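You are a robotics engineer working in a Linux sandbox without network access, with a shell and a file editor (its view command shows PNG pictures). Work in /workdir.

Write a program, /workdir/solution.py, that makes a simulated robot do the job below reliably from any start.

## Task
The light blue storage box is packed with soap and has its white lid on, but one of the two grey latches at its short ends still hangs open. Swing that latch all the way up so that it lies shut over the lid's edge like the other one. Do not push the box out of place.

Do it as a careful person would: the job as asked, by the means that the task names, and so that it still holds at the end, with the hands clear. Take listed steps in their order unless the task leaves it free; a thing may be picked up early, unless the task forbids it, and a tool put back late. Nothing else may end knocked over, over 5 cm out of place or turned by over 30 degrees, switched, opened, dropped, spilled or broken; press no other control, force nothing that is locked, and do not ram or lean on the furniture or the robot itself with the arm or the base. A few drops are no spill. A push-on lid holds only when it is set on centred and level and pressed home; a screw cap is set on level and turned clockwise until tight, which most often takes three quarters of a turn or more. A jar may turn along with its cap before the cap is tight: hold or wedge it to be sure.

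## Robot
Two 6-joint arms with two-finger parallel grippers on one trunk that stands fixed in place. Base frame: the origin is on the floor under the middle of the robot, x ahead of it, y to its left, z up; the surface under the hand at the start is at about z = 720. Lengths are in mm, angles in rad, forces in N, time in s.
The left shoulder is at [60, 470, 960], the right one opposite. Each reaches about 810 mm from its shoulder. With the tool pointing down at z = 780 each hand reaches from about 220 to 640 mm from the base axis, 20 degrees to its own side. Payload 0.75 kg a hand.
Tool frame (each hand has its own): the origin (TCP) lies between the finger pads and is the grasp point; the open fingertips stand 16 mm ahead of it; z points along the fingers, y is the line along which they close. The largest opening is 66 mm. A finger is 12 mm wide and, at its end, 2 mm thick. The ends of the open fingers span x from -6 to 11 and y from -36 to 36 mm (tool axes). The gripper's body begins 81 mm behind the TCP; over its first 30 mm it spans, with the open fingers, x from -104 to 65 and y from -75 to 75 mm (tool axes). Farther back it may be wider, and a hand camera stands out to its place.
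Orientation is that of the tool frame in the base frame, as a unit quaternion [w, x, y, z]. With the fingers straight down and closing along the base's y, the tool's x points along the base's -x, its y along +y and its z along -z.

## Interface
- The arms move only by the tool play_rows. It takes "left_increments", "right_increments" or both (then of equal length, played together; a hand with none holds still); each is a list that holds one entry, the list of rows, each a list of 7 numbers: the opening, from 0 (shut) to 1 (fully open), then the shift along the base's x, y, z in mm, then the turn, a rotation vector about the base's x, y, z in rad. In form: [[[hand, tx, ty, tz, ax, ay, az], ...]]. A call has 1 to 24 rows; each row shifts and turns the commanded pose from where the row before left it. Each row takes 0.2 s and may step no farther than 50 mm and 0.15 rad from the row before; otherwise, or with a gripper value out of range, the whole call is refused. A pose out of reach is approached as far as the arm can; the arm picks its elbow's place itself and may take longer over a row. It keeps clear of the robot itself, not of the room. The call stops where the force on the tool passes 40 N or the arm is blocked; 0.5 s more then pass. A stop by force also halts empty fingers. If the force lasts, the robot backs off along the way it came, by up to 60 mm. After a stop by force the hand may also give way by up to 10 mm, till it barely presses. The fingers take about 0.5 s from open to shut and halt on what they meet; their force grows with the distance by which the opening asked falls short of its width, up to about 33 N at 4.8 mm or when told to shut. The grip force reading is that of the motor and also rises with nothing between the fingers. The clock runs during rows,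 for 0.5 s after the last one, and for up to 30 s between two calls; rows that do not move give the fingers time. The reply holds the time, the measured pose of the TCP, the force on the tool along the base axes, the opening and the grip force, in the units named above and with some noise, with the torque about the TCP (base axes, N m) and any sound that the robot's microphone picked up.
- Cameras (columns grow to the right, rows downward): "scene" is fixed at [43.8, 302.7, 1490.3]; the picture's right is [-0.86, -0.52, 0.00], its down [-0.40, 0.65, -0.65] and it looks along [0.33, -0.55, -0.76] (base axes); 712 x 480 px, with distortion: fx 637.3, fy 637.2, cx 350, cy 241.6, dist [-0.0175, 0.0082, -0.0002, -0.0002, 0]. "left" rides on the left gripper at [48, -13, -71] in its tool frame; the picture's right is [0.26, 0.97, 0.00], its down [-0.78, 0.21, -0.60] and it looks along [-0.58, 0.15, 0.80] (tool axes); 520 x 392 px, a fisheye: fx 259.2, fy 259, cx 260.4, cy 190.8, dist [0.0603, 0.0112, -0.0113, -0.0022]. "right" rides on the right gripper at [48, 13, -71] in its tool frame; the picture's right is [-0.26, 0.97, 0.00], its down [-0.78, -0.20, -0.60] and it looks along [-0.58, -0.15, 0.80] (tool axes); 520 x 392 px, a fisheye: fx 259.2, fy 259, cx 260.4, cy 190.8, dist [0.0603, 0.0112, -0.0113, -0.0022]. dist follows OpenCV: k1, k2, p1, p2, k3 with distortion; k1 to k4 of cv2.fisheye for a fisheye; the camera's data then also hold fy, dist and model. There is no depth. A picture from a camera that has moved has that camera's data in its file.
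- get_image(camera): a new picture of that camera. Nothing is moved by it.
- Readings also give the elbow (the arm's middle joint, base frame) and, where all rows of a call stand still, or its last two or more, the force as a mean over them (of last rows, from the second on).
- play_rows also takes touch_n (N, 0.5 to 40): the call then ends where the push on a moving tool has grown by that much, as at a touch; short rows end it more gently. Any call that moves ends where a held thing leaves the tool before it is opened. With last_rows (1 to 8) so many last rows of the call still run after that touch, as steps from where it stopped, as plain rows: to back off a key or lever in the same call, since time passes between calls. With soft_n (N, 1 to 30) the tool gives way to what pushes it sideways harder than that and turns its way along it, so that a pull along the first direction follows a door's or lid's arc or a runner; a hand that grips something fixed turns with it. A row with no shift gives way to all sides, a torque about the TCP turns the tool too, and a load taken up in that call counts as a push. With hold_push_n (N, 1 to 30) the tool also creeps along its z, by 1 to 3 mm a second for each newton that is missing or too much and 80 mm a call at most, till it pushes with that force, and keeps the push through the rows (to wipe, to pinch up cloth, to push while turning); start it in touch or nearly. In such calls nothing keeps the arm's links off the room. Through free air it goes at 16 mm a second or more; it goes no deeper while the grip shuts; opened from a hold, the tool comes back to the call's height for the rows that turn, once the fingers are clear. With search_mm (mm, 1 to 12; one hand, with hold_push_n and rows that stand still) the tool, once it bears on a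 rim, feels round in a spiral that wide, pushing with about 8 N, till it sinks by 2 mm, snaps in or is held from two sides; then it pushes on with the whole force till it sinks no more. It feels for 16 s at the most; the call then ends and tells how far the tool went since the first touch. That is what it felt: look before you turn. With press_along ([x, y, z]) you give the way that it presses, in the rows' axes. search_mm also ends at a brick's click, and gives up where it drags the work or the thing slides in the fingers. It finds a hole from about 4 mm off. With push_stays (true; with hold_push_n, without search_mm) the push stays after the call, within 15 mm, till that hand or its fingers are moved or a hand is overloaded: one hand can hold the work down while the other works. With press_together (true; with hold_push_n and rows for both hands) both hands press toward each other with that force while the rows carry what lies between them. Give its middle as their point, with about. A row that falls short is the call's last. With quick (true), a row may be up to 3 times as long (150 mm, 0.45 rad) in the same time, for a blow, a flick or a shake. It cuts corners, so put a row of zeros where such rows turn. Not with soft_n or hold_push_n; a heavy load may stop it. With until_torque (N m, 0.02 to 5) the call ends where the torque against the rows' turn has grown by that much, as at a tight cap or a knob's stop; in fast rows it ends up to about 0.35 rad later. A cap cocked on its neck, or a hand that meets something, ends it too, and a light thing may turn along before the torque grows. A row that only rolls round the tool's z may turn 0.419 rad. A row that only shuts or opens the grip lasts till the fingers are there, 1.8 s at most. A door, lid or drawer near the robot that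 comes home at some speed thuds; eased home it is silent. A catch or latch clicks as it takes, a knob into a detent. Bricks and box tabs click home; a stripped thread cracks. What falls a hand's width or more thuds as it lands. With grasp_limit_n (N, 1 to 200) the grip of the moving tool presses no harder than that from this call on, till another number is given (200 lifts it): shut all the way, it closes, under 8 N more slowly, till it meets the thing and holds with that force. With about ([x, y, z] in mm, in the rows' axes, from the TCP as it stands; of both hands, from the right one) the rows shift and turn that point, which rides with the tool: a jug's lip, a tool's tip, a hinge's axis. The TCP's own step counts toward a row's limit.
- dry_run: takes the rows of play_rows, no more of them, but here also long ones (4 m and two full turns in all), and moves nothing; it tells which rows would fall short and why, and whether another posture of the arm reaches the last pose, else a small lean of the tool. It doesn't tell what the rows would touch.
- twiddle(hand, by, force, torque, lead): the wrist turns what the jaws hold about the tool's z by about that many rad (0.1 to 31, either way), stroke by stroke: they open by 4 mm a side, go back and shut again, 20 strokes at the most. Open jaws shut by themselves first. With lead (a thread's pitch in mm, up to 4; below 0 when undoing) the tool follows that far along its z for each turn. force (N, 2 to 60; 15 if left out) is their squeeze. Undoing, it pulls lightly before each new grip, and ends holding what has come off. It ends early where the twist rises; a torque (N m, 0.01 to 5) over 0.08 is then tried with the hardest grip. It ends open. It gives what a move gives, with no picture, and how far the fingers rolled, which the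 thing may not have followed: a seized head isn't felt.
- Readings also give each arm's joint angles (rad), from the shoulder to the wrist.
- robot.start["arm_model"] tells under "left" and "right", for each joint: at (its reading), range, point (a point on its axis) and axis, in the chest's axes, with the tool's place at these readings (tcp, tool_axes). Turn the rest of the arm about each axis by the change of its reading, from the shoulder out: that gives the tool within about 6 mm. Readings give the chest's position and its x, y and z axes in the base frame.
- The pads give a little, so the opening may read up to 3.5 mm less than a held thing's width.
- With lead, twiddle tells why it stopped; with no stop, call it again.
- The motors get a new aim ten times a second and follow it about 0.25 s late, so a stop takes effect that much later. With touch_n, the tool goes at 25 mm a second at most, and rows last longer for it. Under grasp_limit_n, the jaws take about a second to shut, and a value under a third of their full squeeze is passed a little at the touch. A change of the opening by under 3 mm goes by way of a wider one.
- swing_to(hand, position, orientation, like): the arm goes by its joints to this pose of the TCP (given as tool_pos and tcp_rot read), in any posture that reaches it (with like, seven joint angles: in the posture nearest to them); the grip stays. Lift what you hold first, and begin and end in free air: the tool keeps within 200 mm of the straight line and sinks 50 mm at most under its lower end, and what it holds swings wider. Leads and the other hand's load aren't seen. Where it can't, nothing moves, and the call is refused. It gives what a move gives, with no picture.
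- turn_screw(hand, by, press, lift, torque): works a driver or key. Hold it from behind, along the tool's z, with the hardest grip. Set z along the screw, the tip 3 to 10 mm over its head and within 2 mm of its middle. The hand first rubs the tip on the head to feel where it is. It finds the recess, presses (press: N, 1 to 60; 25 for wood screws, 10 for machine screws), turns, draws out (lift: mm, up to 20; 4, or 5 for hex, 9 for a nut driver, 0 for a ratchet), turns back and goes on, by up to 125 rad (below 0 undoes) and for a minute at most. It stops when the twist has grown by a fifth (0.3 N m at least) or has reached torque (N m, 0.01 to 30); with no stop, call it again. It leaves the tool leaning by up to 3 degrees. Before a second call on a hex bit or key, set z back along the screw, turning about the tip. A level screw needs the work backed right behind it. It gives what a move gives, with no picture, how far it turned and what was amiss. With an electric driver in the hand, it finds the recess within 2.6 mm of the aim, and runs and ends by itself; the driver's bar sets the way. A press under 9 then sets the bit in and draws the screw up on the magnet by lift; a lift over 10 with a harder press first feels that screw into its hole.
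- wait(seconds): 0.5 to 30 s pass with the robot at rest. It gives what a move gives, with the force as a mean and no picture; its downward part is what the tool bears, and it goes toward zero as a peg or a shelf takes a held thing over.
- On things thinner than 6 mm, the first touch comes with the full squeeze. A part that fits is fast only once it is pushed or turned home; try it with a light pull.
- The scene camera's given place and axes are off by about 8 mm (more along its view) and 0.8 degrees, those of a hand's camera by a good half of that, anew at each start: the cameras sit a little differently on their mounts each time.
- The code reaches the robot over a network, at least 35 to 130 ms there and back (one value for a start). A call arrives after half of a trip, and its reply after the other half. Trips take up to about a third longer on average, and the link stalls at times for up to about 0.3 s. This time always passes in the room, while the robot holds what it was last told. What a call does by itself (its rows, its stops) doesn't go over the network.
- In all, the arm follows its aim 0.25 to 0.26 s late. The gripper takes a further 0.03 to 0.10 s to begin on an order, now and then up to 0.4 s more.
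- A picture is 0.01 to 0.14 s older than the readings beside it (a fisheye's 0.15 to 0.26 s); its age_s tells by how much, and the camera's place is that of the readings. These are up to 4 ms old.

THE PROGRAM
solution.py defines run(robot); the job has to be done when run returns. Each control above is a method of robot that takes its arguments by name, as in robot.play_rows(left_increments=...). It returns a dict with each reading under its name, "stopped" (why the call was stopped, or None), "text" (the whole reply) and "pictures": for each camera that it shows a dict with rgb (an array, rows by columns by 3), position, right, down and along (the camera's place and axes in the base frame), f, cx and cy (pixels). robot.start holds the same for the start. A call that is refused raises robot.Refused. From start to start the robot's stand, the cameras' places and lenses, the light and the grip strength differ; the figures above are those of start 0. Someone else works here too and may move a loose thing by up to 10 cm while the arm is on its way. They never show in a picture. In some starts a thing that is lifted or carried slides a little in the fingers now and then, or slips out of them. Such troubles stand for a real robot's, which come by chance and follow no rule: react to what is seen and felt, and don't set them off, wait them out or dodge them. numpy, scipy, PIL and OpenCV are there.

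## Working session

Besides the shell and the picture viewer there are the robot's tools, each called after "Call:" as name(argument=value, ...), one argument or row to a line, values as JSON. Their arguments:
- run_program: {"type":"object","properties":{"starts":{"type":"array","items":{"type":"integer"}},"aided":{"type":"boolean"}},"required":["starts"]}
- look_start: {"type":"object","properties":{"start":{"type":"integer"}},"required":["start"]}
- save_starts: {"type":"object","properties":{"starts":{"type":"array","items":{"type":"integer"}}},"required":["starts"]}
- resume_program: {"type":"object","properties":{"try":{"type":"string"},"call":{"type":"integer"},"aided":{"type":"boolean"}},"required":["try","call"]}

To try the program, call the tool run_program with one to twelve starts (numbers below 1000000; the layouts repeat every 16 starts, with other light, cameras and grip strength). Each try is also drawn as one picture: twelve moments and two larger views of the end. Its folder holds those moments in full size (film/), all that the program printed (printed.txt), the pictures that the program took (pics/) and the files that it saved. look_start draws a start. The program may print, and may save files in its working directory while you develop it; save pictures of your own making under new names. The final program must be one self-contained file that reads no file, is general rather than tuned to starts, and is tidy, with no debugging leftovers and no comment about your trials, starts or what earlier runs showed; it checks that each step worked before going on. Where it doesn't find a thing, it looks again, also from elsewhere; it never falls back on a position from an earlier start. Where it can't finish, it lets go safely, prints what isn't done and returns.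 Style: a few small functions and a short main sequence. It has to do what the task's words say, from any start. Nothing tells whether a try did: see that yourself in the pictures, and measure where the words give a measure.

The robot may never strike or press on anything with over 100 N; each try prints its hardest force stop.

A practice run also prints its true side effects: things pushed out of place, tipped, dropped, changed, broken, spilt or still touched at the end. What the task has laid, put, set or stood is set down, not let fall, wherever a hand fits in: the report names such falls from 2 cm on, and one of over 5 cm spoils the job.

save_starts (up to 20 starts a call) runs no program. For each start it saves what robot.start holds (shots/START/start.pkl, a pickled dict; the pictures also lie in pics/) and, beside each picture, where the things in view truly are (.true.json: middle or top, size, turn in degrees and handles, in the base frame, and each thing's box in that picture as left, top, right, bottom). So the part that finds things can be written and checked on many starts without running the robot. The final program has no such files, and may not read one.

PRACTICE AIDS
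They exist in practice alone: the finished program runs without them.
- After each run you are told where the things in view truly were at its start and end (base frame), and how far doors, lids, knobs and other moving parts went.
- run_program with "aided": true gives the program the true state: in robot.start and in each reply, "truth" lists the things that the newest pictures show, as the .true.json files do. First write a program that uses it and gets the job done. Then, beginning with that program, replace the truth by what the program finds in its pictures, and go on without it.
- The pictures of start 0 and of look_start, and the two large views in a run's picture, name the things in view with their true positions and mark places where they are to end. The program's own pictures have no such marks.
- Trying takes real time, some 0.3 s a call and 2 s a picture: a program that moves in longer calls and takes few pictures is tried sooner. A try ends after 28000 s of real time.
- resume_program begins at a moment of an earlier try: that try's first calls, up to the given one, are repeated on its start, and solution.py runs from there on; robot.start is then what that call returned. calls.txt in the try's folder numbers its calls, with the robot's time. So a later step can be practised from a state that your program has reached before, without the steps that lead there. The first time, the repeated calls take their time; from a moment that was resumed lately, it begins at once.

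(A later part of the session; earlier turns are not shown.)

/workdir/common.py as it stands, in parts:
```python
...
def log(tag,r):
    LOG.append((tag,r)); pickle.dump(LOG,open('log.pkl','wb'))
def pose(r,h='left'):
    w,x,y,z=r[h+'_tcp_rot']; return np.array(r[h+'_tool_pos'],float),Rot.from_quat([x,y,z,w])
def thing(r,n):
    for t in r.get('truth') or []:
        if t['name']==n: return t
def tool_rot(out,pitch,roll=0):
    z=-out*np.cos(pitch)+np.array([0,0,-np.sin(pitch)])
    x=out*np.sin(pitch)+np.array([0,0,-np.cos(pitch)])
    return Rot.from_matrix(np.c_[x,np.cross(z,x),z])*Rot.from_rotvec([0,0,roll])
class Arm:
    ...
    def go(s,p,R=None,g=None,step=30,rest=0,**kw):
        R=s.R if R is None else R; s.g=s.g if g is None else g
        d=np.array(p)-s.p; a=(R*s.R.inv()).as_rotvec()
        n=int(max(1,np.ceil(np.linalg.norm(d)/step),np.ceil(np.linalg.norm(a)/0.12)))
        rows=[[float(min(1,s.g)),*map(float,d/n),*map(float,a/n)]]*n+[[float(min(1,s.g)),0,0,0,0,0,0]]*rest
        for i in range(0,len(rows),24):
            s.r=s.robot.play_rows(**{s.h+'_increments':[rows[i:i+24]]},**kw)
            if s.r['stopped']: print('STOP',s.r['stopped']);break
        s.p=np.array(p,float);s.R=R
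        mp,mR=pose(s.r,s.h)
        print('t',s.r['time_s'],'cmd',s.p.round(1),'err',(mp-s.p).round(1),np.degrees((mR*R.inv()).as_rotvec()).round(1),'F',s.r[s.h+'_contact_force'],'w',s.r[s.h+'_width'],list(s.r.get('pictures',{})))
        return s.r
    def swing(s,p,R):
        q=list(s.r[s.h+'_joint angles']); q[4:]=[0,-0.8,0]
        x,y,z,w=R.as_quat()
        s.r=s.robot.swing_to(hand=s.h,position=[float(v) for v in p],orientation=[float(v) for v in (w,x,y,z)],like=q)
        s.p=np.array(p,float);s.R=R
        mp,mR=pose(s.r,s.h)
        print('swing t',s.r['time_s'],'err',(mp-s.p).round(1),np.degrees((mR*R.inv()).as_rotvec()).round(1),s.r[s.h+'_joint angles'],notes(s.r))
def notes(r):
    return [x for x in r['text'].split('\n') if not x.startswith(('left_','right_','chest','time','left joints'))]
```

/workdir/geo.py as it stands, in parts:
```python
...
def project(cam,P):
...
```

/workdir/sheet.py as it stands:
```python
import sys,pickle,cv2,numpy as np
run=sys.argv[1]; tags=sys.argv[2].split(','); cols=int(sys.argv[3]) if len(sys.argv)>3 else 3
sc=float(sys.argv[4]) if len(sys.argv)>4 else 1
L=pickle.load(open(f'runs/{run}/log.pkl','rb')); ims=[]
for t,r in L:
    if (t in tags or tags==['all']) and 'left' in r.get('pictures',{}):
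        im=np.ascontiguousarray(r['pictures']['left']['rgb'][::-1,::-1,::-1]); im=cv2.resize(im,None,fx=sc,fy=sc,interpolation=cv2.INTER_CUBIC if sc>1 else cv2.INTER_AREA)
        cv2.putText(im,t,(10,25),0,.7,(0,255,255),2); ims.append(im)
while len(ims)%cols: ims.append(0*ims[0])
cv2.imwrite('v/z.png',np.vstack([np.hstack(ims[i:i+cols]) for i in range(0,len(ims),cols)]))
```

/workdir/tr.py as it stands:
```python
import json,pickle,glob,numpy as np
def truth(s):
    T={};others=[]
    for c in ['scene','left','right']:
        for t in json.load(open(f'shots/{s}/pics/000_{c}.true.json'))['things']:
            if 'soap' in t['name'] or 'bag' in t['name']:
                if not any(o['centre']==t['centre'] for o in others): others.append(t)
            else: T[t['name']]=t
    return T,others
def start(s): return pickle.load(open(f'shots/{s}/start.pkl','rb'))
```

Call:
run_program(
  starts=[5],
  aided=true,
)

```text
start 5: the program ran to its end; ended at 30 s after 49 calls; force stops 0; side effects: none; picture: runs/004_start5/film.png
truly, at the start (base frame, mm): blue box right latch middle [381.0, -29.0, 831.0], turned to 168.0 degrees (shut 0.0, open 168.0); box lid middle [447.0, -170.0, 870.0], turned 115.0 degrees; lid carry handle middle [470.0, -159.0, 877.0], turned to -0.0 degrees (shut 0.0, open 90.0); storage box middle [447.0, -170.0, 795.0], turned 115.0 degrees; blue box left latch middle [516.0, -318.0, 860.0], turned to 0.0 degrees (shut 0.0, open 168.0); soap pack middle [629.0, -142.0, 772.0], turned 160.0 degrees; soap pack middle [605.0, -125.0, 737.0], turned 91.0 degrees; clear plastic bag middle [607.0, 178.0, 755.0]; soap pack middle [621.0, -267.0, 742.0], turned 103.0 degrees; soap pack middle [350.0, 400.0, 736.0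], turned 90.0 degrees; bare soap bar middle [639.0, 166.0, 764.0], turned 160.0 degrees; soap pack middle [645.0, -53.0, 770.0], turned 67.0 degrees; bare soap bar middle [639.0, 165.0, 735.0], turned 159.0 degrees; soap pack middle [595.0, 5.0, 740.0], turned 80.0 degrees; soap pack middle [674.0, -95.0, 734.0], turned 94.0 degrees; soap pack middle [702.0, -212.0, 737.0], turned 114.0 degrees
truly, at the end (base frame, mm): blue box right latch middle [381.0, -29.0, 831.0], turned to 168.0 degrees (shut 0.0, open 168.0); box lid middle [447.0, -170.0, 870.0], turned 115.0 degrees; lid carry handle middle [470.0, -159.0, 877.0], turned to -0.0 degrees (shut 0.0, open 90.0); storage box middle [447.0, -170.0, 795.0], turned 115.0 degrees; blue box left latch middle [516.0, -318.0, 860.0], turned to 0.0 degrees (shut 0.0, open 168.0); soap pack middle [595.0, 5.0, 740.0], turned 80.0 degrees; soap pack middle [629.0, -142.0, 772.0], turned 160.0 degrees; soap pack middle [605.0, -125.0, 737.0], turned 91.0 degrees; clear plastic bag middle [607.0, 178.0, 755.0]; soap pack middle [621.0, -267.0, 742.0], turned 103.0 degrees; soap pack middle [645.0, -53.0, 770.0], turned 67.0 degrees; bare soap bar middle [639.0, 166.0, 764.0], turned 160.0 degrees; bare soap bar middle [639.0, 165.0, 735.0], turned 159.0 degrees; soap pack middle [665.0, 39.0, 734.0], turned 96.0 degrees; soap pack middle [674.0, -95.0, 734.0], turned 94.0 degrees; soap pack middle [702.0, -212.0, 737.0], turned 114.0 degrees
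truly, parts that move: blue box right latch turns from 0 (shut) to 168 (open) degrees: 168 at the start, 168 to 168 on the way, 168 at the end; lid carry handle turns from 0 (shut) to 90 (open) degrees: -0 at the start, -0 to -0 on the way, -0 at the end; blue box left latch turns from 0 (shut) to 168 (open) degrees: 0 at the start, 0 to 0 on the way, 0 at the end
   aim 0 -13 tip [  5.4   2.  -38.7] latch 168.0 ([447.0, -170.0, 870.0], 115.0, 0) []
t 17.1 cmd [370.7  -7.1 834.3] err [ -3.9   3.6 -25.5] [ 2.3  1.3 -0.1] F [6.2, -10.8, -13.6] w 23.0 []
   aim 5 -10 tip [  9.8   2.  -36.3] latch 168.0 ([447.0, -170.0, 870.0], 115.0, 0) []
t 18.1 cmd [368.6  -2.5 838.3] err [ -3.7   2.8 -25. ] [2.2 1.3 0. ] F [7.3, -11.7, -12.3] w 23.0 []
   aim 10 -6 tip [ 14.1   2.1 -31.8] latch 168.0 ([447.0, -170.0, 870.0], 115.0, 0) []
t 19.1 cmd [366.9   1.1 844.3] err [ -3.5   3.4 -25.4] [2.2 1.3 0. ] F [7.0, -10.7, -12.2] w 23.0 []
   aim 14 0 tip [ 18.5   1.7 -26.2] latch 168.0 ([447.0, -170.0, 870.0], 115.0, 0) []
t 20.1 cmd [366.1   2.9 850.3] err [ -2.7   2.3 -22.9] [1.9 1.2 0. ] F [7.1, -9.8, -13.5] w 23.0 []
   aim 16 6 tip [ 19.1   1.4 -17.6] latch 168.0 ([447.0, -170.0, 870.0], 115.0, 0) []
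t 21.2 cmd [366.1   2.9 856.3] err [ -3.3   2.7 -23. ] [ 1.9  1.3 -0. ] F [7.2, -9.5, -13.4] w 23.0 []
   aim 16 12 tip [ 19.8   1.8 -11.7] latch 168.0 ([447.0, -170.0, 870.0], 115.0, 0) []
t 22.2 cmd [366.1   2.9 862.3] err [ -3.7   3.1 -23. ] [ 1.8  1.2 -0.2] F [6.2, -9.7, -13.0] w 23.0 []
   aim 16 18 tip [20.3  2.1 -5.7] latch 168.0 ([447.0, -170.0, 870.0], 115.0, 0) []
t 23.2 cmd [366.9   1.1 868.3] err [ -4.2   4.7 -25.4] [ 2.1  1.4 -0.1] F [3.3, -5.9, -11.8] w 23.0 []
   aim 14 24 tip [20.   1.8 -2.2] latch 168.0 ([447.0, -170.0, 870.0], 115.0, 0) []
t 24.2 cmd [368.6  -2.5 872.3] err [ -5.   7. -28.] [2.5 1.7 0.1] F [-2.5, 3.0, -10.6] w 23.0 []
   aim 10 28 tip [18.4  1.5 -0.9] latch 168.0 ([447.0, -170.0, 870.0], 115.0, 0) []
t 25.2 cmd [370.3  -6.1 874.3] err [ -4.8   6.4 -26.8] [2.3 1.5 0.1] F [-2.4, 4.2, -8.8] w 23.0 []
   aim 6 30 tip [13.8  1.6  2.3] latch 168.0 ([447.0, -170.0, 870.0], 115.0, 0) []
t 26.2 cmd [372.   -9.8 874.3] err [ -4.2   5.2 -22.3] [2.  1.2 0. ] F [-3.8, 5.8, -5.1] w 23.0 []
   aim 2 30 tip [8.4 1.6 7. ] latch 168.0 ([447.0, -170.0, 870.0], 115.0, 0) []
t 27.2 cmd [373.7 -13.4 874.3] err [ -4.3   4.2 -18.1] [ 1.7  0.9 -0.1] F [-5.4, 8.2, -1.2] w 23.0 []
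   aim -2 30 tip [ 3.6  2.1 11.3] latch 168.0 ([447.0, -170.0, 870.0], 115.0, 0) []
t 28.7 cmd [351.7  33.7 874.3] err [ -3.6   1.6 -22.3] [1.8 1.7 0.1] F [6.7, -10.1, -11.2] w 23.0 []
   aim 50 30 tip [52.9  2.5  6.9] latch 168.0 ([447.0, -170.0, 870.0], 115.0, 0) []
t 30.3 cmd [343.2  51.9 874.3] err [ -3.4  -0.9 -21.2] [1.9 1.4 0.1] F [6.2, -8.6, -10.6] w 66.0 []
   aim 70 30 tip [70.6  3.4  8.1] latch 168.0 ([447.0, -170.0, 870.0], 115.0, 0) []
```

```bash
cd /workdir; head -24 runs/004_start5/printed.txt | sed 's/(\[447.*//'; python3 sheet.py 004_start5 0,a,b,c,d,e,s4,s7,s9,s12,s16,end 4 .75
```

```text
swing t 3.2 err [  1.2   1.  -18.3] [1.6 1.6 0.3] [0.866, 0.264, 0.0, 2.276, -0.403, -0.698, 0.248] []
t 4.8 cmd [339.   60.9 864.3] err [-1.5  3.6 -5.8] [0.8 0.8 0.1] F [-6.0, 7.5, 9.4] w 66.0 []
   aim 80 20 tip [83.9 -0.2 13.8] latch 168.0 
t 6.2 cmd [351.7  33.7 824.3] err [-0.8  4.5 -6.4] [0.8 0.8 0.1] F [-6.2, 7.3, 10.2] w 66.0 []
   aim 50 -20 tip [ 54.4  -1.2 -26.8] latch 168.0 
t 7.4 cmd [351.7  33.7 804.3] err [-0.7  4.3 -5.4] [1.2 0.8 0.2] F [-4.4, 8.3, 9.6] w 33.0 []
   aim 50 -40 tip [ 54.1  -1.3 -45.9] latch 168.0 
t 8.6 cmd [364.4   6.5 804.3] err [-2.3  5.4 -7.4] [0.6 0.2 0.1] F [-5.1, 10.1, 8.3] w 23.0 []
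   aim 20 -40 tip [ 25.8  -0.2 -47.6] latch 168.0 
t 10.0 cmd [377.  -20.6 804.3] err [-1.9  5.1 -9.3] [0.8 0.3 0.1] F [-7.9, 10.0, 8.1] w 23.0 []
   aim -10 -40 tip [ -4.5  -0.5 -49.6] latch 168.0 
t 11.1 cmd [377.  -20.6 809.3] err [ -2.8   5.1 -16.3] [1.2 0.7 0.1] F [0.0, 2.2, -2.1] w 23.0 []
   aim -10 -35 tip [ -4.2   0.4 -51.8] latch 168.0 
t 12.1 cmd [377.  -20.6 814.3] err [ -2.9   5.5 -22.7] [1.6 1.  0.3] F [5.8, -6.8, -11.0] w 23.0 []
   aim -10 -30 tip [ -3.8   0.2 -53.3] latch 168.0 
t 13.1 cmd [377.  -20.6 819.3] err [ -3.2   5.8 -26.2] [2.  1.3 0.1] F [6.2, -8.1, -12.9] w 23.0 []
   aim -10 -25 tip [ -3.4   0.4 -51.9] latch 168.0 
t 14.1 cmd [376.2 -18.8 824.3] err [ -2.7   4.7 -26.2] [1.9 1.1 0.1] F [6.5, -9.3, -13.8] w 23.0 []
   aim -8 -20 tip [ -2.6   0.4 -46.9] latch 168.0 
t 15.1 cmd [374.5 -15.2 828.3] err [ -3.    3.2 -25.7] [1.9 1.1 0.1] F [6.7, -9.4, -14.2] w 23.0 []
   aim -4 -16 tip [  0.1   1.3 -42.4] latch 168.0 
t 16.1 cmd [372.8 -11.6 831.3] err [ -4.1   4.1 -24.9] [2.1 1.3 0.1] F [8.6, -10.1, -12.0] w 23.0 []
   aim 0 -13 tip [  5.4   2.  -38.7] latch 168.0 
t 17.1 cmd [370.7  -7.1 834.3] err [ -3.9   3.6 -25.5] [ 2.3  1.3 -0.1] F [6.2, -10.8, -13.6] w 23.0 []
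```

View /workdir/v/z.png

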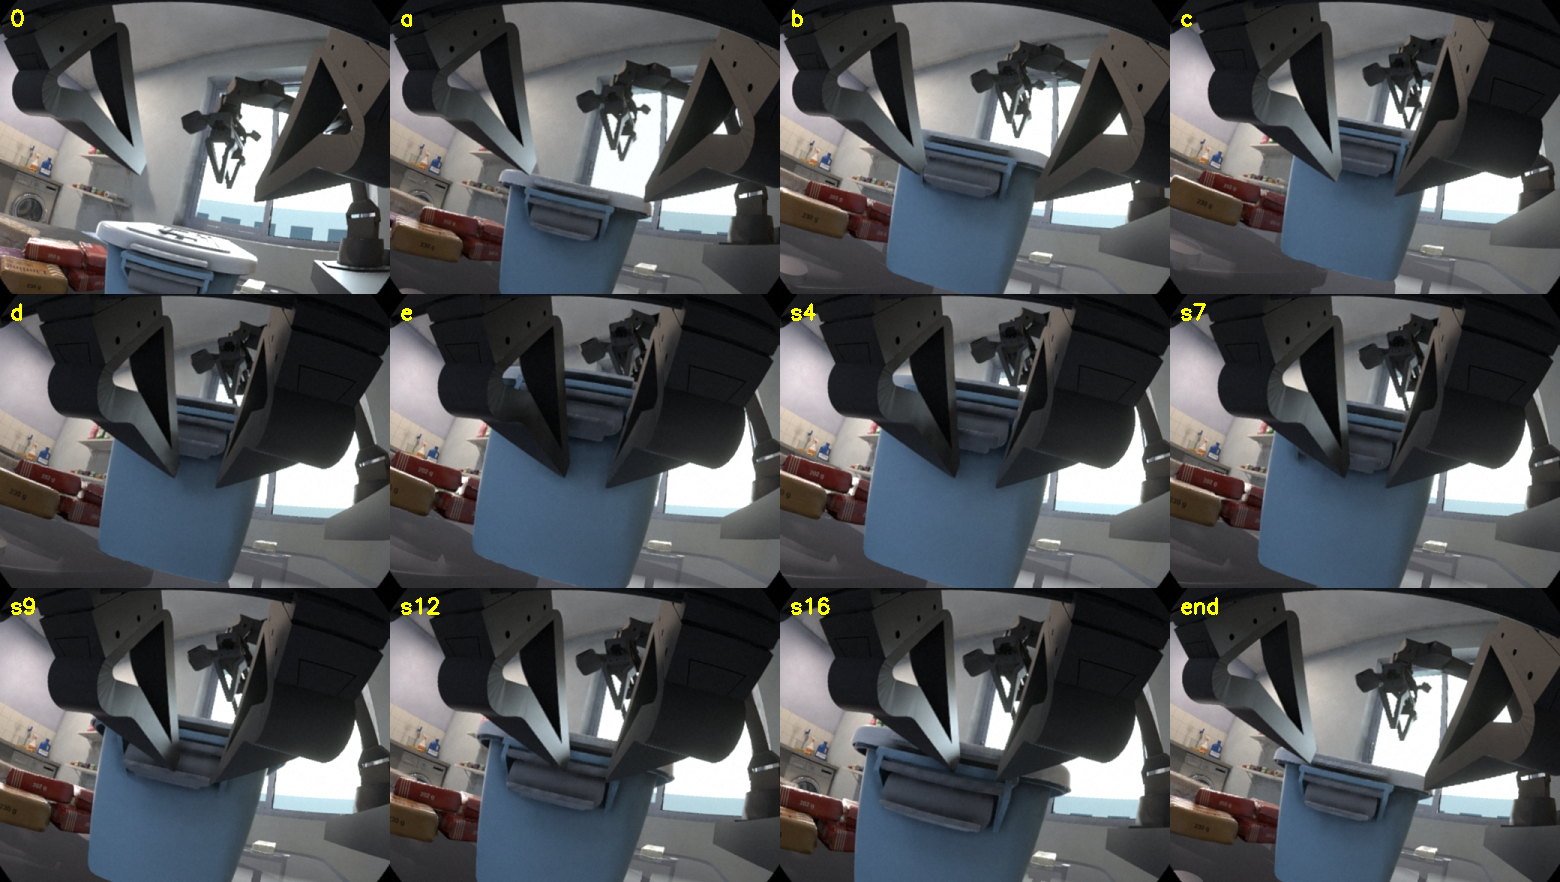

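```bash
cd /workdir; cat > kin.py <<'E'
import numpy as np
from scipy.spatial.transform import Rotation as Rot
J=[0,1,3,4,5,6]
class Kin:
    def __init__(s,start,h='left'):
        m=start['arm_model'][h]; s.at=np.array(m['at'])[J]; s.pt=np.array(m['point'])[J]; s.ax=np.array(m['axis'])[J]
        s.ax/=np.linalg.norm(s.ax,axis=1)[:,None]
        s.tcp=np.array(m['tcp']); s.R=Rot.from_matrix(np.array(m['tool_axes']).T)
        s.c=np.array(start['chest position']); s.C=Rot.from_matrix(np.array(start['chest axes']).T)
    def fk(s,q):
        p,R=s.tcp,s.R
        for i in range(5,-1,-1):
            T=Rot.from_rotvec(s.ax[i]*(q[i]-s.at[i])); p=s.pt[i]+T.apply(p-s.pt[i]); R=T*R
        return s.c+s.C.apply(p),s.C*R
    def jac(s,q):
        p,R=s.fk(q); cols=[]
        for e in np.eye(6)*1e-5:
            p2,R2=s.fk(q+e); cols.append(np.r_[p2-p,(R2*R.inv()).as_rotvec()]/1e-5)
        return np.array(cols).T
    def ik(s,p,R,q):
        for _ in range(20):
            p0,R0=s.fk(q); q=q+np.linalg.solve(s.jac(q),np.r_[p-p0,(R*R0.inv()).as_rotvec()])
        return q
E
python3 -c "
import pickle,re
from kin import *; from common import *
np.set_printoptions(suppress=True,linewidth=200)
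L=pickle.load(open('runs/004_start5/log.pkl','rb')); K=Kin(L[0][1])
cmd={float(m[1]):np.array(m[2].split(),float) for m in re.finditer(r'^t (\S+) cmd \[(.*?)\]',open('runs/004_start5/printed.txt').read(),re.M)}
y=np.radians(115); out=np.array([np.cos(y),np.sin(y),0]); R=tool_rot(out,np.radians(15)); q0=0
for t,r in L[2:]:
    r=r['last']; q=np.array(r['left_joint angles'])[J]; p,Rm=pose(r); pf,Rf=K.fk(q)
    qc=K.ik(cmd[r['time_s']],R,q); qm=K.ik(p,Rm,q)
    print(t,(pf-p).round(1),np.degrees((Rf*Rm.inv()).as_rotvec()).round(1),'dq',((q-q0)*1000).round(),'lag',((qc-qm)*1000).round()); q0=q
print(q); print(np.array([out,np.cross([0,0,1],out),[0,0,1]])@K.jac(q)[:3])
"
```

```text
a [0.3 0.  0.1] [-0.  -0.   0.1] dq [ 867.  503. 2274. -319. -941.  122.] lag [ 3. -4. -9.  4. -5. -5.]
b [-0.1  0.3  0.1] [0.1 0.  0.1] dq [  21.  172. -141.   31.  -26.  -19.] lag [ 6. -6. -9.  7. -3. -6.]
c [-0.3 -0.1 -0.6] [ 0.   0.1 -0.1] dq [  2.  62. -23.  10. -31. -16.] lag [  4.   1.  -9.   2. -16.  -3.]
d [-0.3  0.  -0.4] [ 0.1  0.  -0. ] dq [  21.   43. -110.   13.   54.    7.] lag [  3. -10. -15.  -1.  13.   8.]
e [ 0.6 -0.1  0.8] [-0.1 -0.1  0. ] dq [  16.   42. -126.    5.   82.   19.] lag [  2. -13. -12.  -4.   9.   8.]
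s0 [ 0.3  0.2 -0.3] [-0.   0.   0.1] dq [ 2.  2.  0.  0. 10.  4.] lag [  1. -28.  -6.  -5.   8.   7.]
s1 [ 0.3 -0.1  0.5] [-0.1 -0.1 -0.1] dq [ 0. -2.  0. -2.  9.  2.] lag [ -0. -41.  -1.  -9.   7.   9.]
s2 [-0.2 -0.3  0.6] [-0.1 -0.1  0. ] dq [ 1. -9.  4. -3. 12.  5.] lag [  1. -47.   1.  -3.   4.   5.]
s3 [-0.3 -0.1 -0.1] [-0.   0.1  0.1] dq [  0. -14.   9.   0.   5.   2.] lag [  0. -50.   5.  -4.   5.   7.]
s4 [-0.3 -0.  -0.3] [ 0.  0. -0.] dq [  0. -17.  17.  -2.   0.   0.] lag [ -2. -50.   8.  -7.   2.   8.]
s5 [-0.5 -0.4  0.6] [-0.  -0.1 -0.2] dq [ -1. -23.  26.  -4.   0.   1.] lag [ -4. -44.   1.  -9.  -2.   8.]
s6 [-0.3  0.   0.3] [-0.1 -0.  -0. ] dq [ -4. -14.  21.  -5.  -5.   0.] lag [ -3. -46.   4.  -3.  -5.   6.]
s7 [-0.2  0.  -0.2] [ 0.1 -0.  -0.1] dq [ -2. -19.  21.  -2.   0.   0.] lag [ -4. -46.   6.  -6.  -6.   6.]
s8 [ 0.8 -0.2  0.7] [-0.1 -0.  -0. ] dq [ -5. -23.  21.  -5.  -2.   4.] lag [ -3. -47.   4.  -4.  -3.   6.]
s9 [ 0.2  0.3 -0.5] [-0.  0.  0.] dq [  0. -22.  12.   0.   6.   3.] lag [ -3. -44.   6.  -6.  -3.   6.]
s10 [0.6 0.1 0.4] [-0.1 -0.   0.1] dq [  0. -20.   7.  -3.  10.   6.] lag [ -3. -43.   2.  -5.   1.   5.]
s11 [0.1 0.  0.3] [ 0.  -0.   0.1] dq [  0. -19.   7.  -7.  12.   5.] lag [ -1. -43.  -1.   0.   5.   3.]
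s12 [ 0.1  0.1 -0.2] [-0.  0.  0.] dq [  0. -12.   0.  -4.  18.   7.] lag [ -1. -43.  -6.  -3.   4.   6.]
s13 [ 0.2 -0.3  0.7] [-0.1 -0.1  0. ] dq [ 2. -7. -7.  0. 21.  5.] lag [ -1. -42. -14.  -5.   2.   7.]
s14 [-0.3  0.1 -0.2] [0.1 0.1 0. ] dq [  3.   0. -15.  -1.  14.   4.] lag [ -1. -41. -14.  -6.   5.   8.]
s15 [ 0.4 -0.1  0.2] [ 0.  -0.1  0. ] dq [  2.   0. -20.   0.  10.   1.] lag [ -1. -33. -12.  -5.   2.   8.]
s16 [-0.3 -0.  -0.2] [-0.  0.  0.] dq [  4.   0. -15.   0.   7.   2.] lag [ -3. -25. -12.  -5.   3.   9.]
end [ 0.6  0.5 -0. ] [-0. -0.  0.] dq [ -41.  -98.  262.   -7. -155.  -35.] lag [-11. -46.  10. -14.  -7.   6.]
[ 0.888  0.525  2.224 -0.305 -0.89   0.129]
[[ -77.21813535  103.70680226  326.47792623   -5.54219266   59.02740414    0.01254274]
 [ 497.7883591    26.09538317   82.15050889 -154.12753617  -24.05688989   -0.06761977]
 [   0.         -501.58278776 -299.73524838   17.79865291 -189.27526583   -0.04024615]]
```

```bash
cd /workdir; python3 -c "
from tr import *; from geo import *; from common import *
np.set_printoptions(suppress=True,linewidth=200)
ims=[]
for s in range(16):
    d=start(s); c=d['pictures']['left']; p,R=pose(d)
    print(s,R.inv().apply(c['position']-p).round(1),R.inv().apply(c['along']).round(2),R.inv().apply(c['right']).round(2),c['f'],c['cx'],c['cy'],c['model'],c['dist'],c['rgb'].shape, d['pictures']['scene']['rgb'].shape)
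    im=(255*(c['rgb'][:,:,::-1]/255.)**.7).astype(np.uint8).copy()
    for q in project(c,p+R.apply([[x,y,16] for x in (-6,6) for y in (-33,33)])): cv2.circle(im,tuple(int(round(v)) for v in q),3,(0,0,255),-1)
    ims.append(cv2.resize(im[::-1,::-1],None,fx=.75,fy=.75,interpolation=cv2.INTER_AREA))
cv2.imwrite('v/z.png',np.vstack([np.hstack(ims[i:i+4]) for i in range(0,16,4)]))
"
```

```text
0 [ 47.6 -12.6 -71. ] [-0.58  0.15  0.8 ] [0.26 0.97 0.  ] 259.2 260.4 190.8 fisheye [ 0.0603  0.0112 -0.0113 -0.0022] (392, 520, 3) (480, 712, 3)
1 [ 48.8 -12.3 -70.7] [-0.58  0.15  0.8 ] [ 0.25  0.97 -0.  ] 259.2 260.4 190.8 fisheye [ 0.0603  0.0112 -0.0113 -0.0022] (392, 520, 3) (480, 712, 3)
2 [ 48.5 -12.6 -70.8] [-0.58  0.15  0.8 ] [ 0.26  0.97 -0.  ] 259.2 260.4 190.8 fisheye [ 0.0603  0.0112 -0.0113 -0.0022] (392, 520, 3) (480, 712, 3)
3 [ 48.7 -12.6 -70.9] [-0.58  0.15  0.8 ] [ 0.26  0.97 -0.  ] 259.2 260.4 190.8 fisheye [ 0.0603  0.0112 -0.0113 -0.0022] (392, 520, 3) (480, 712, 3)
4 [ 47.3 -13.3 -71. ] [-0.58  0.15  0.8 ] [ 0.26  0.97 -0.  ] 259.2 260.4 190.8 fisheye [ 0.0603  0.0112 -0.0113 -0.0022] (392, 520, 3) (480, 712, 3)
5 [ 47.5 -12.4 -69.5] [-0.58  0.15  0.8 ] [0.26 0.97 0.  ] 259.2 260.4 190.8 fisheye [ 0.0603  0.0112 -0.0113 -0.0022] (392, 520, 3) (480, 712, 3)
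6 [ 48.2 -12.1 -70.9] [-0.58  0.15  0.8 ] [ 0.26  0.97 -0.  ] 259.2 260.4 190.8 fisheye [ 0.0603  0.0112 -0.0113 -0.0022] (392, 520, 3) (480, 712, 3)
7 [ 48.1 -13.  -70.9] [-0.58  0.15  0.8 ] [ 0.26  0.97 -0.  ] 259.2 260.4 190.8 fisheye [ 0.0603  0.0112 -0.0113 -0.0022] (392, 520, 3) (480, 712, 3)
8 [ 48.3 -11.9 -70.9] [-0.57  0.15  0.8 ] [ 0.26  0.97 -0.  ] 259.2 260.4 190.8 fisheye [ 0.0603  0.0112 -0.0113 -0.0022] (392, 520, 3) (480, 712, 3)
9 [ 47.5 -13.2 -70.9] [-0.58  0.15  0.8 ] [ 0.26  0.97 -0.  ] 259.2 260.4 190.8 fisheye [ 0.0603  0.0112 -0.0113 -0.0022] (392, 520, 3) (480, 712, 3)
10 [ 48.1 -12.1 -71. ] [-0.58  0.15  0.8 ] [ 0.26  0.97 -0.  ] 259.2 260.4 190.8 fisheye [ 0.0603  0.0112 -0.0113 -0.0022] (392, 520, 3) (480, 712, 3)
11 [ 47.6 -12.7 -71.1] [-0.58  0.15  0.8 ] [ 0.26  0.97 -0.  ] 259.2 260.4 190.8 fisheye [ 0.0603  0.0112 -0.0113 -0.0022] (392, 520, 3) (480, 712, 3)
12 [ 48.7 -13.3 -70.5] [-0.58  0.15  0.8 ] [ 0.26  0.97 -0.  ] 259.2 260.4 190.8 fisheye [ 0.0603  0.0112 -0.0113 -0.0022] (392, 520, 3) (480, 712, 3)
13 [ 48.8 -12.5 -70.7] [-0.58  0.15  0.8 ] [0.26 0.97 0.  ] 259.2 260.4 190.8 fisheye [ 0.0603  0.0112 -0.0113 -0.0022] (392, 520, 3) (480, 712, 3)
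14 [ 48.1 -11.9 -70.8] [-0.58  0.15  0.8 ] [ 0.25  0.97 -0.  ] 259.2 260.4 190.8 fisheye [ 0.0603  0.0112 -0.0113 -0.0022] (392, 520, 3) (480, 712, 3)
15 [ 48.5 -12.8 -70.7] [-0.58  0.15  0.8 ] [ 0.26  0.97 -0.  ] 259.2 260.4 190.8 fisheye [ 0.0603  0.0112 -0.0113 -0.0022] (392, 520, 3) (480, 712, 3)
```

View /workdir/v/z.png

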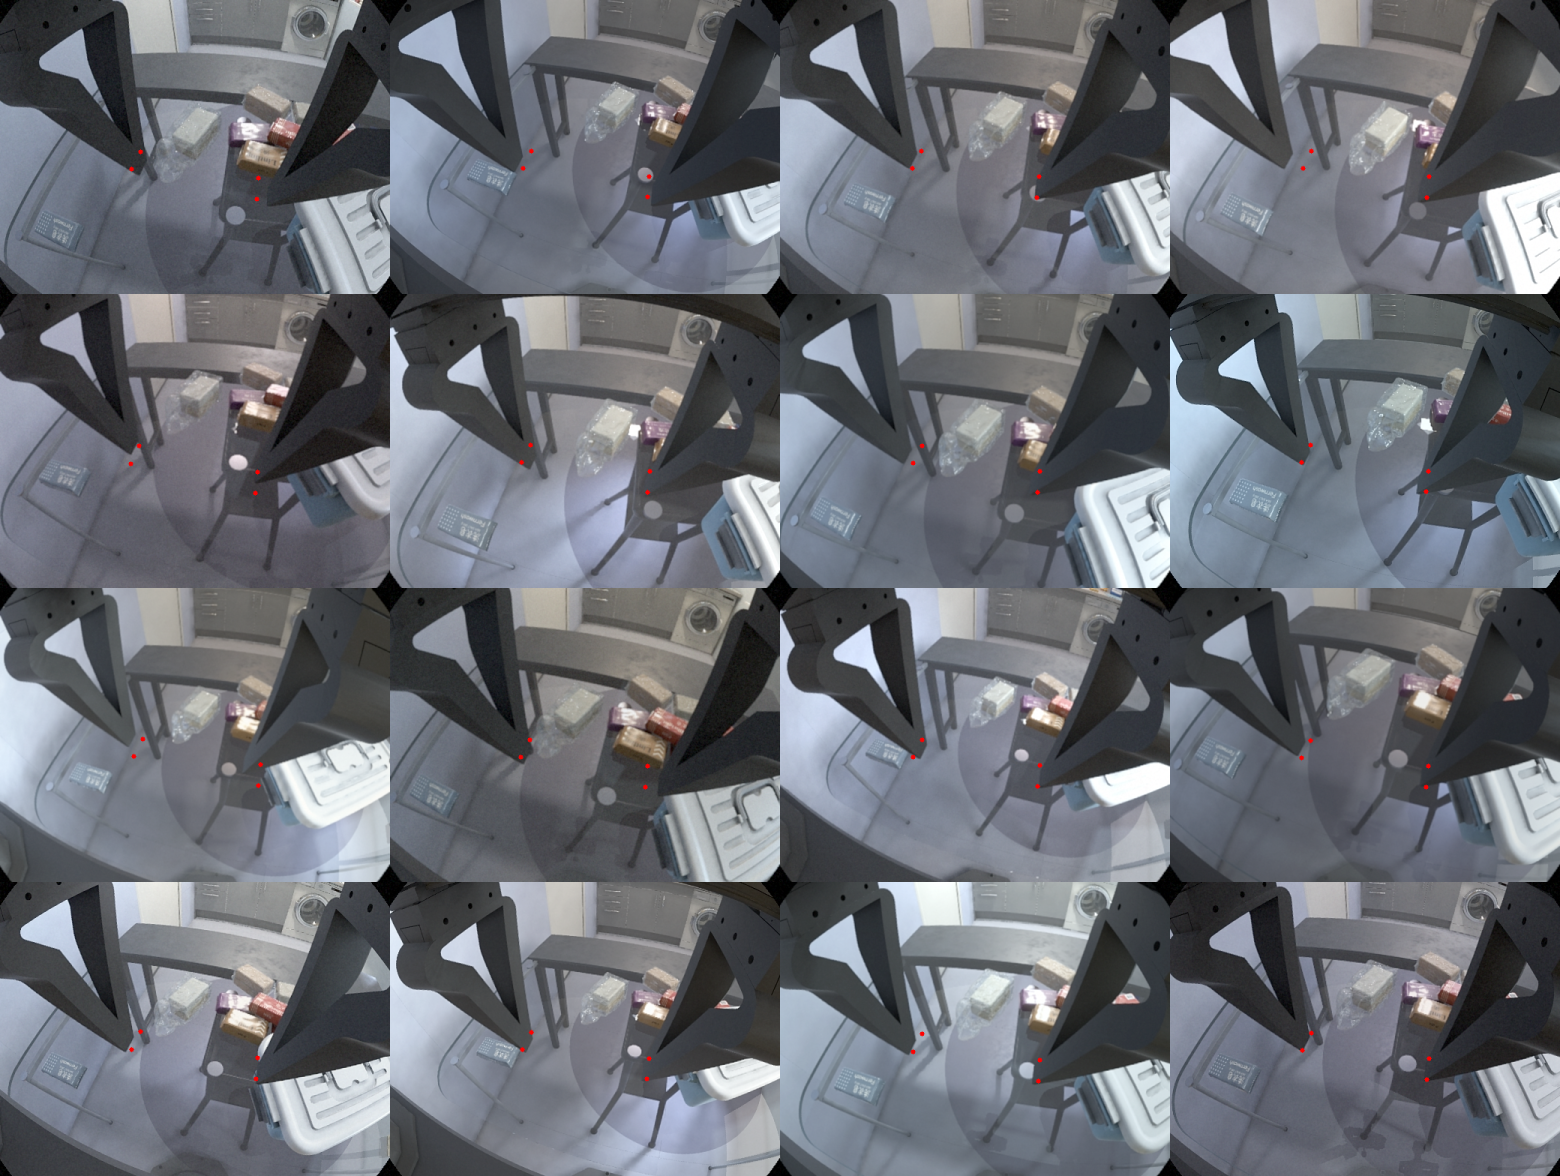

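```bash
cd /workdir; cat > ctl.py <<'E'
class Fine:
    def __init__(s,a):
        s.a=a; s.K=Kin(a.robot.start,a.h); s.q=s.meas(); s.qc=s.K.ik(a.p,a.R,s.q)
        s.lo=s.qc-s.q; s.hi=s.lo.copy()
        w=np.array([.02,.04,-.04,.02,.03,.02])
        for k in (-1,1.5,.3,-1.5,-.3): s.send(s.qc+k*w)
        print('lo',(s.lo*1000).round(),'hi',(s.hi*1000).round())
    def meas(s):
        return s.K.ik(*pose(s.a.r,s.a.h),np.array(s.a.r[s.a.h+'_joint angles'])[J])
    def send(s,qc,learn=True,**kw):
        s.qc=qc; r=s.a.go(*s.K.fk(qc),step=15,**kw); q=s.meas(); d=q-s.q; s.q=q
        if learn:
            s.hi=np.where(d>.002,qc-q,s.hi); s.lo=np.where(d<-.002,qc-q,s.lo)
        return r
    def step(s,p,R,learn=True,**kw):
        g=s.K.ik(p,R,s.q); d=g-s.q
        return s.send(np.where(d>.001,np.maximum(g+s.hi,s.qc+d if learn else -9),np.where(d<-.001,np.minimum(g+s.lo,s.qc+d if learn else 9),s.qc)),learn,**kw)
E
sed -i "s/        print('t',s.r\['time_s'\],'cmd'/        0 and print('t',s.r['time_s'],'cmd'/" common.py
sed -i 's/range(20)/range(5)/' kin.py
cat > main.py <<'E'
def run(robot):
    np.set_printoptions(suppress=True)
    L=thing(robot.start,'blue box right latch'); lid=thing(robot.start,'box lid')
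    y=np.radians(lid['yaw']); out=np.array([np.cos(y),np.sin(y),0]); up=np.array([0,0,1.]); side=np.cross(up,out)
    B=np.array([out,side,up])
    P=np.array(L['pivot']); a=Arm(robot); log('start',robot.start)
    TIP=np.array([-6,0,16.])
    def shot(tag,scene=False):
        r=robot.get_image(camera='left'); r['last']=a.r; log(tag,r)
        if scene: log(tag+'s',robot.get_image(camera='scene'))
        return r
    def tip(u,z,pitch=12,pic=None,n=1,**kw):
        R=tool_rot(out,np.radians(pitch))
        for _ in range(n): r=f.step(P+out*u+up*z-R.apply(TIP),R,**kw)
        p,Rm=pose(r)
        if pic: shot(pic,pic=='end')
        l=thing(r,'blue box right latch'); b=thing(r,'box lid')
        print(r['time_s'],pic,'aim',u,z,'tip',(B@(p+Rm.apply(TIP)-P)).round(1),'F',(B@r['left_contact_force']).round(),'latch',l and l['now'],b and (b['centre'],b['yaw'],b['tilt']),notes(r))
    a.swing(P+out*100+up*100,tool_rot(out,np.radians(12))); shot('0',True)
    f=Fine(a)
    tip(80,20,pic='a',n=2)
    tip(55,-10,pic='b',n=2)
    tip(50,-38,pic='c',n=2)
    tip(20,-38,g=0.35,pic='d',n=2)
    tip(10,-38);tip(0,-38)
    tip(-8,-38,pic='e')
    for i,(u,z) in enumerate([(-8,-33),(-8,-28),(-8,-23),(-6,-19),(-2,-16),(2,-13),(6,-10),(10,-5),(12,0),(13,6),(13,12),(13,18),(13,24),(10,28),(6,30),(2,30),(-2,30)]):
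        tip(u,z,pic=f's{i}',learn=False)
    tip(50,30)
    tip(70,20,g=1,pic='end')
E
cat common.py kin.py ctl.py main.py > solution.py
```

```text
(no output)
```

Call:
run_program(
  starts=[5],
  aided=true,
)

```text
start 5: the program ran to its end; ended at 37 s after 62 calls; force stops 0; side effects: none; picture: runs/005_start5/film.png
truly, at the start (base frame, mm): blue box right latch middle [381.0, -29.0, 831.0], turned to 168.0 degrees (shut 0.0, open 168.0); box lid middle [447.0, -170.0, 870.0], turned 115.0 degrees; lid carry handle middle [470.0, -159.0, 877.0], turned to -0.0 degrees (shut 0.0, open 90.0); storage box middle [447.0, -170.0, 795.0], turned 115.0 degrees; blue box left latch middle [516.0, -318.0, 860.0], turned to 0.0 degrees (shut 0.0, open 168.0); soap pack middle [629.0, -142.0, 772.0], turned 160.0 degrees; soap pack middle [605.0, -125.0, 737.0], turned 91.0 degrees; clear plastic bag middle [607.0, 178.0, 755.0]; soap pack middle [621.0, -267.0, 742.0], turned 103.0 degrees; soap pack middle [350.0, 400.0, 736.0], turned 90.0 degrees; bare soap bar middle [639.0, 166.0, 764.0], turned 160.0 degrees; soap pack middle [645.0, -53.0, 770.0], turned 67.0 degrees; bare soap bar middle [639.0, 165.0, 735.0], turned 159.0 degrees; soap pack middle [595.0, 5.0, 740.0], turned 80.0 degrees; soap pack middle [674.0, -95.0, 734.0], turned 94.0 degrees; soap pack middle [702.0, -212.0, 737.0], turned 114.0 degrees
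truly, at the end (base frame, mm): blue box right latch middle [378.0, -23.0, 842.0], turned to 85.6 degrees (shut 0.0, open 168.0); box lid middle [451.0, -179.0, 870.0], turned 115.0 degrees; lid carry handle middle [474.0, -168.0, 877.0], turned to -0.0 degrees (shut 0.0, open 90.0); storage box middle [451.0, -179.0, 795.0], turned 115.0 degrees; blue box left latch middle [521.0, -327.0, 860.0], turned to 0.0 degrees (shut 0.0, open 168.0); soap pack middle [595.0, 5.0, 740.0], turned 80.0 degrees; soap pack middle [629.0, -142.0, 772.0], turned 160.0 degrees; soap pack middle [605.0, -125.0, 737.0], turned 91.0 degrees; clear plastic bag middle [607.0, 178.0, 755.0]; soap pack middle [621.0, -267.0, 742.0], turned 103.0 degrees; soap pack middle [645.0, -53.0, 770.0], turned 67.0 degrees; bare soap bar middle [639.0, 166.0, 764.0], turned 160.0 degrees; bare soap bar middle [639.0, 165.0, 735.0], turned 159.0 degrees; soap pack middle [665.0, 39.0, 734.0], turned 96.0 degrees; soap pack middle [674.0, -95.0, 734.0], turned 94.0 degrees; soap pack middle [702.0, -212.0, 737.0], turned 114.0 degrees
truly, parts that move: blue box right latch turns from 0 (shut) to 168 (open) degrees: 168 at the start, 49.9 to 168 on the way, 85.6 at the end; lid carry handle turns from 0 (shut) to 90 (open) degrees: -0 at the start, -0 to -0 on the way, -0 at the end; blue box left latch turns from 0 (shut) to 168 (open) degrees: 0 at the start, 0 to 0 on the way, 0 at the end
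.5 d aim 20 -38 tip [ 19.4   0.1 -37.9] F [9. 1. 6.] latch 168.0 ([447.0, -170.0, 870.0], 115.0, 0) []
18.4 None aim 10 -38 tip [ 11.   -0.3 -37.9] F [12.  3.  9.] latch 168.0 ([447.0, -170.0, 870.0], 115.0, 0) []
19.1 None aim 0 -38 tip [  0.2   1.3 -38.2] F [13.  1.  8.] latch 168.0 ([447.0, -170.0, 870.0], 115.0, 0) []
19.9 e aim -8 -38 tip [ -7.2  -0.9 -38. ] F [13.  1.  9.] latch 168.0 ([447.0, -170.0, 870.0], 115.0, 0) []
20.9 s0 aim -8 -33 tip [ -5.5   0.1 -37.9] F [-11.  -4. -14.] latch 168.0 ([447.0, -170.0, 870.0], 115.0, 0) []
21.7 s1 aim -8 -28 tip [ -5.4   0.3 -36.6] F [-10.  -3. -15.] latch 168.0 ([447.0, -170.0, 870.0], 115.0, 0) []
22.5 s2 aim -8 -23 tip [ -3.6   0.4 -35.7] F [-12.  -1. -17.] latch 162.9 ([447.0, -170.0, 870.0], 115.0, 0) []
23.4 s3 aim -6 -19 tip [ -1.6   0.5 -34.8] F [-11.  -3. -19.] latch 158.0 ([447.0, -170.0, 870.0], 115.0, 0) []
24.2 s4 aim -2 -16 tip [  2.1   0.6 -32.4] F [-12.  -2. -20.] latch 148.7 ([447.0, -170.0, 870.0], 115.0, 0) []
25.0 s5 aim 2 -13 tip [  6.4   0.8 -30. ] F [-14.  -2. -20.] latch 148.0 ([447.0, -170.0, 870.0], 115.0, 0) []
25.8 s6 aim 6 -10 tip [ 11.    0.7 -27.1] F [-14.  -2. -20.] latch 159.0 ([447.0, -170.0, 870.0], 115.0, 0) []
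26.7 s7 aim 10 -5 tip [ 14.5   0.8 -24.6] F [-10.  -3. -22.] latch 146.6 ([447.0, -170.0, 870.0], 115.0, 0) []
27.5 s8 aim 12 0 tip [ 16.8   1.2 -19.1] F [-10.  -3. -19.] latch 127.9 ([448.0, -173.0, 870.0], 115.0, 0) []
28.3 s9 aim 13 6 tip [14.6  0.5 -0.5] F [ -6.  -1. -14.] latch 82.8 ([451.0, -179.0, 870.0], 115.0, 0) []
29.2 s10 aim 13 12 tip [14.9  0.6  3.5] F [ -9.  -2. -15.] latch 74.0 ([451.0, -179.0, 870.0], 115.0, 0) []
30.0 s11 aim 13 18 tip [14.2  0.4 12.2] F [ -5.  -3. -12.] latch 56.0 ([451.0, -179.0, 870.0], 115.0, 0) []
30.8 s12 aim 13 24 tip [13.1 -0.3 21.1] F [-11.  -2. -12.] latch 49.9 ([451.0, -179.0, 870.0], 115.0, 0) []
31.6 s13 aim 10 28 tip [ 9.8 -0.6 26.2] F [ 4.  2. -9.] latch 49.9 ([451.0, -179.0, 870.0], 115.0, 0) []
32.5 s14 aim 6 30 tip [ 7.  -1.  28.1] F [  4.   2. -10.] latch 49.9 ([451.0, -179.0, 870.0], 115.0, 0) []
33.5 s15 aim 2 30 tip [ 1.3 -0.6 30.4] F [13.  2.  7.] latch 49.9 ([451.0, -179.0, 870.0], 115.0, 0) []
34.4 s16 aim -2 30 tip [-2.7 -0.9 29.6] F [13.  2.  5.] latch 49.9 ([451.0, -179.0, 870.0], 115.0, 0) []
35.8 None aim 50 30 tip [50.2 -0.3 29. ] F [-13.  -2. -11.] latch 85.6 ([451.0, -179.0, 870.0], 115.0, 0) []
37.0 end aim 70 20 tip [70.2  0.2 18.8] F [-4.  0.  6.] latch 85.6 ([451.0, -179.0, 870.0], 115.0, 0) []
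```

```bash
cd /workdir; head -6 runs/005_start5/printed.txt | sed 's/(\[447.*//'; cat > crop.py <<'E'
import sys,pickle,cv2,numpy as np
run=sys.argv[1]; tags=sys.argv[2].split(','); cols=int(sys.argv[3]); x0,y0,x1,y1=map(int,sys.argv[4].split(',')); sc=float(sys.argv[5])
L=pickle.load(open(f'runs/{run}/log.pkl','rb')); ims=[]
for t,r in L:
    if (t in tags or tags==['all']) and 'left' in r.get('pictures',{}):
        im=r['pictures']['left']['rgb'][::-1,::-1,::-1][y0:y1,x0:x1]; im=(255*(im/255.)**.65).astype(np.uint8); im=cv2.resize(im,None,fx=sc,fy=sc,interpolation=cv2.INTER_CUBIC)
        cv2.putText(im,t,(10,25),0,.7,(0,255,255),2); ims.append(im)
while len(ims)%cols: ims.append(0*ims[0])
cv2.imwrite('v/z.png',np.vstack([np.hstack(ims[i:i+cols]) for i in range(0,len(ims),cols)]))
E
python3 crop.py 005_start5 e,s1,s3,s5,s6,s7,s8,s9,s11,s12,s16,end 4 140,90,390,310 1.5
```

```text
swing t 3.3 err [ 1.7  0.8 -8.3] [0.9 0.8 0.4] [0.864, 0.267, 0.0, 2.29, -0.368, -0.784, 0.211] []
lo [  1. -40. -12.   7.  -6.   6.] hi [ 6.  1.  4. -6. -5. -0.]
10.9 a aim 80 20 tip [78.9  2.1 22.6] F [  0.   2. -11.] latch 168.0 
13.1 b aim 55 -10 tip [ 54.4  -0.2 -10.2] F [10.  1.  8.] latch 168.0 
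15.1 c aim 50 -38 tip [ 50.4   0.6 -38.8] F [-10.  -2. -14.] latch 168.0 
17.5 d aim 20 -38 tip [ 19.4   0.1 -37.9] F [9. 1. 6.] latch 168.0 
```

View /workdir/v/z.png

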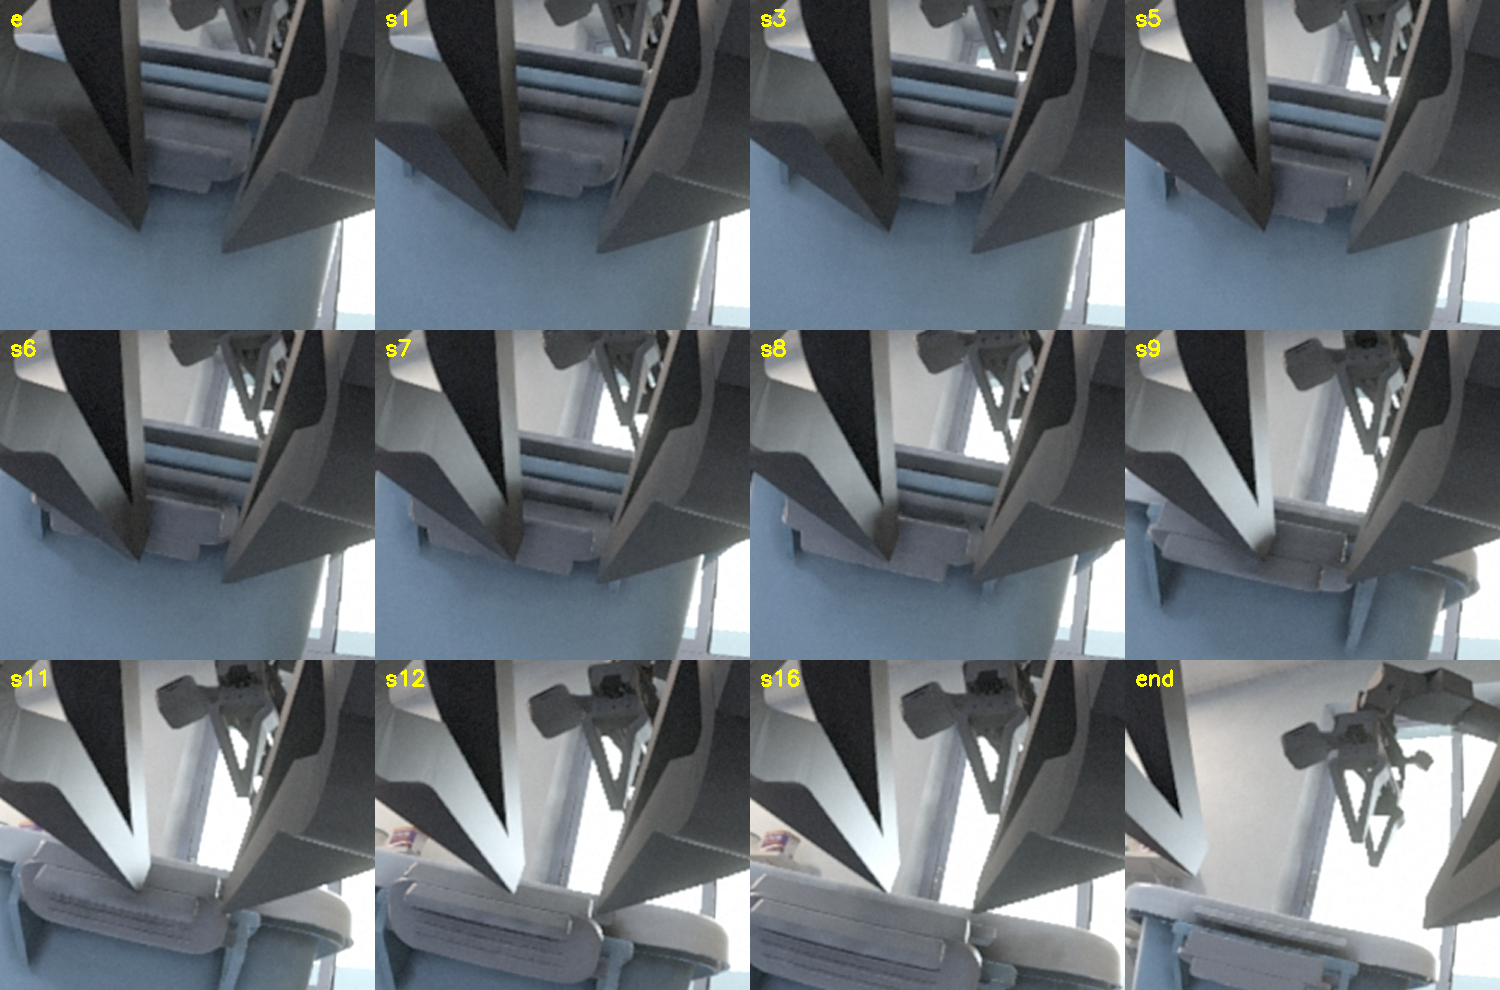

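```bash
cd /workdir; cat > grid.py <<'E'
import sys,pickle,cv2,numpy as np
def getpic(run,tag,cam='left'):
    return dict(pickle.load(open(f'runs/{run}/log.pkl','rb')))[tag]['pictures'][cam]
def gridim(rgb,x0,y0,x1,y1,sc,gam=.6,step=20,pts=None,flip=True):
    if flip: rgb=rgb[::-1,::-1]
    im=rgb[y0:y1,x0:x1,::-1]; im=(255*(im/255.)**gam).astype(np.uint8); im=cv2.resize(im,None,fx=sc,fy=sc,interpolation=cv2.INTER_CUBIC)
    if step:
      for x in range(-(-x0//step)*step,x1,step):
        X=int((x-x0+.5)*sc); cv2.putText(im,str(x),(X-12,12),0,.4,(0,255,255),1)
        for y in range(-(-y0//step)*step,y1,step):
            Y=int((y-y0+.5)*sc); cv2.circle(im,(X,Y),1,(0,255,255),-1); cv2.putText(im,str(y),(0,Y+4),0,.4,(0,255,255),1)
    if pts is not None:
        for x,y in pts:
            if flip: x=rgb.shape[1]-1-x;y=rgb.shape[0]-1-y
            if np.isfinite(x+y) and abs(x)+abs(y)<3000: cv2.circle(im,(int((x-x0+.5)*sc),int((y-y0+.5)*sc)),1 if sc<3 else 2,(0,0,255),-1)
    return im
if __name__=='__main__':
    ims=[gridim(getpic(*a.split(':'))['rgb'],*map(int,sys.argv[1].split(',')),float(sys.argv[2])) for a in sys.argv[3:]]
    cv2.imwrite('v/z.png',np.vstack(ims))
E
python3 grid.py 0,0,520,290 2.5 005_start5:c 005_start5:s12
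```

```text
(no output)
```

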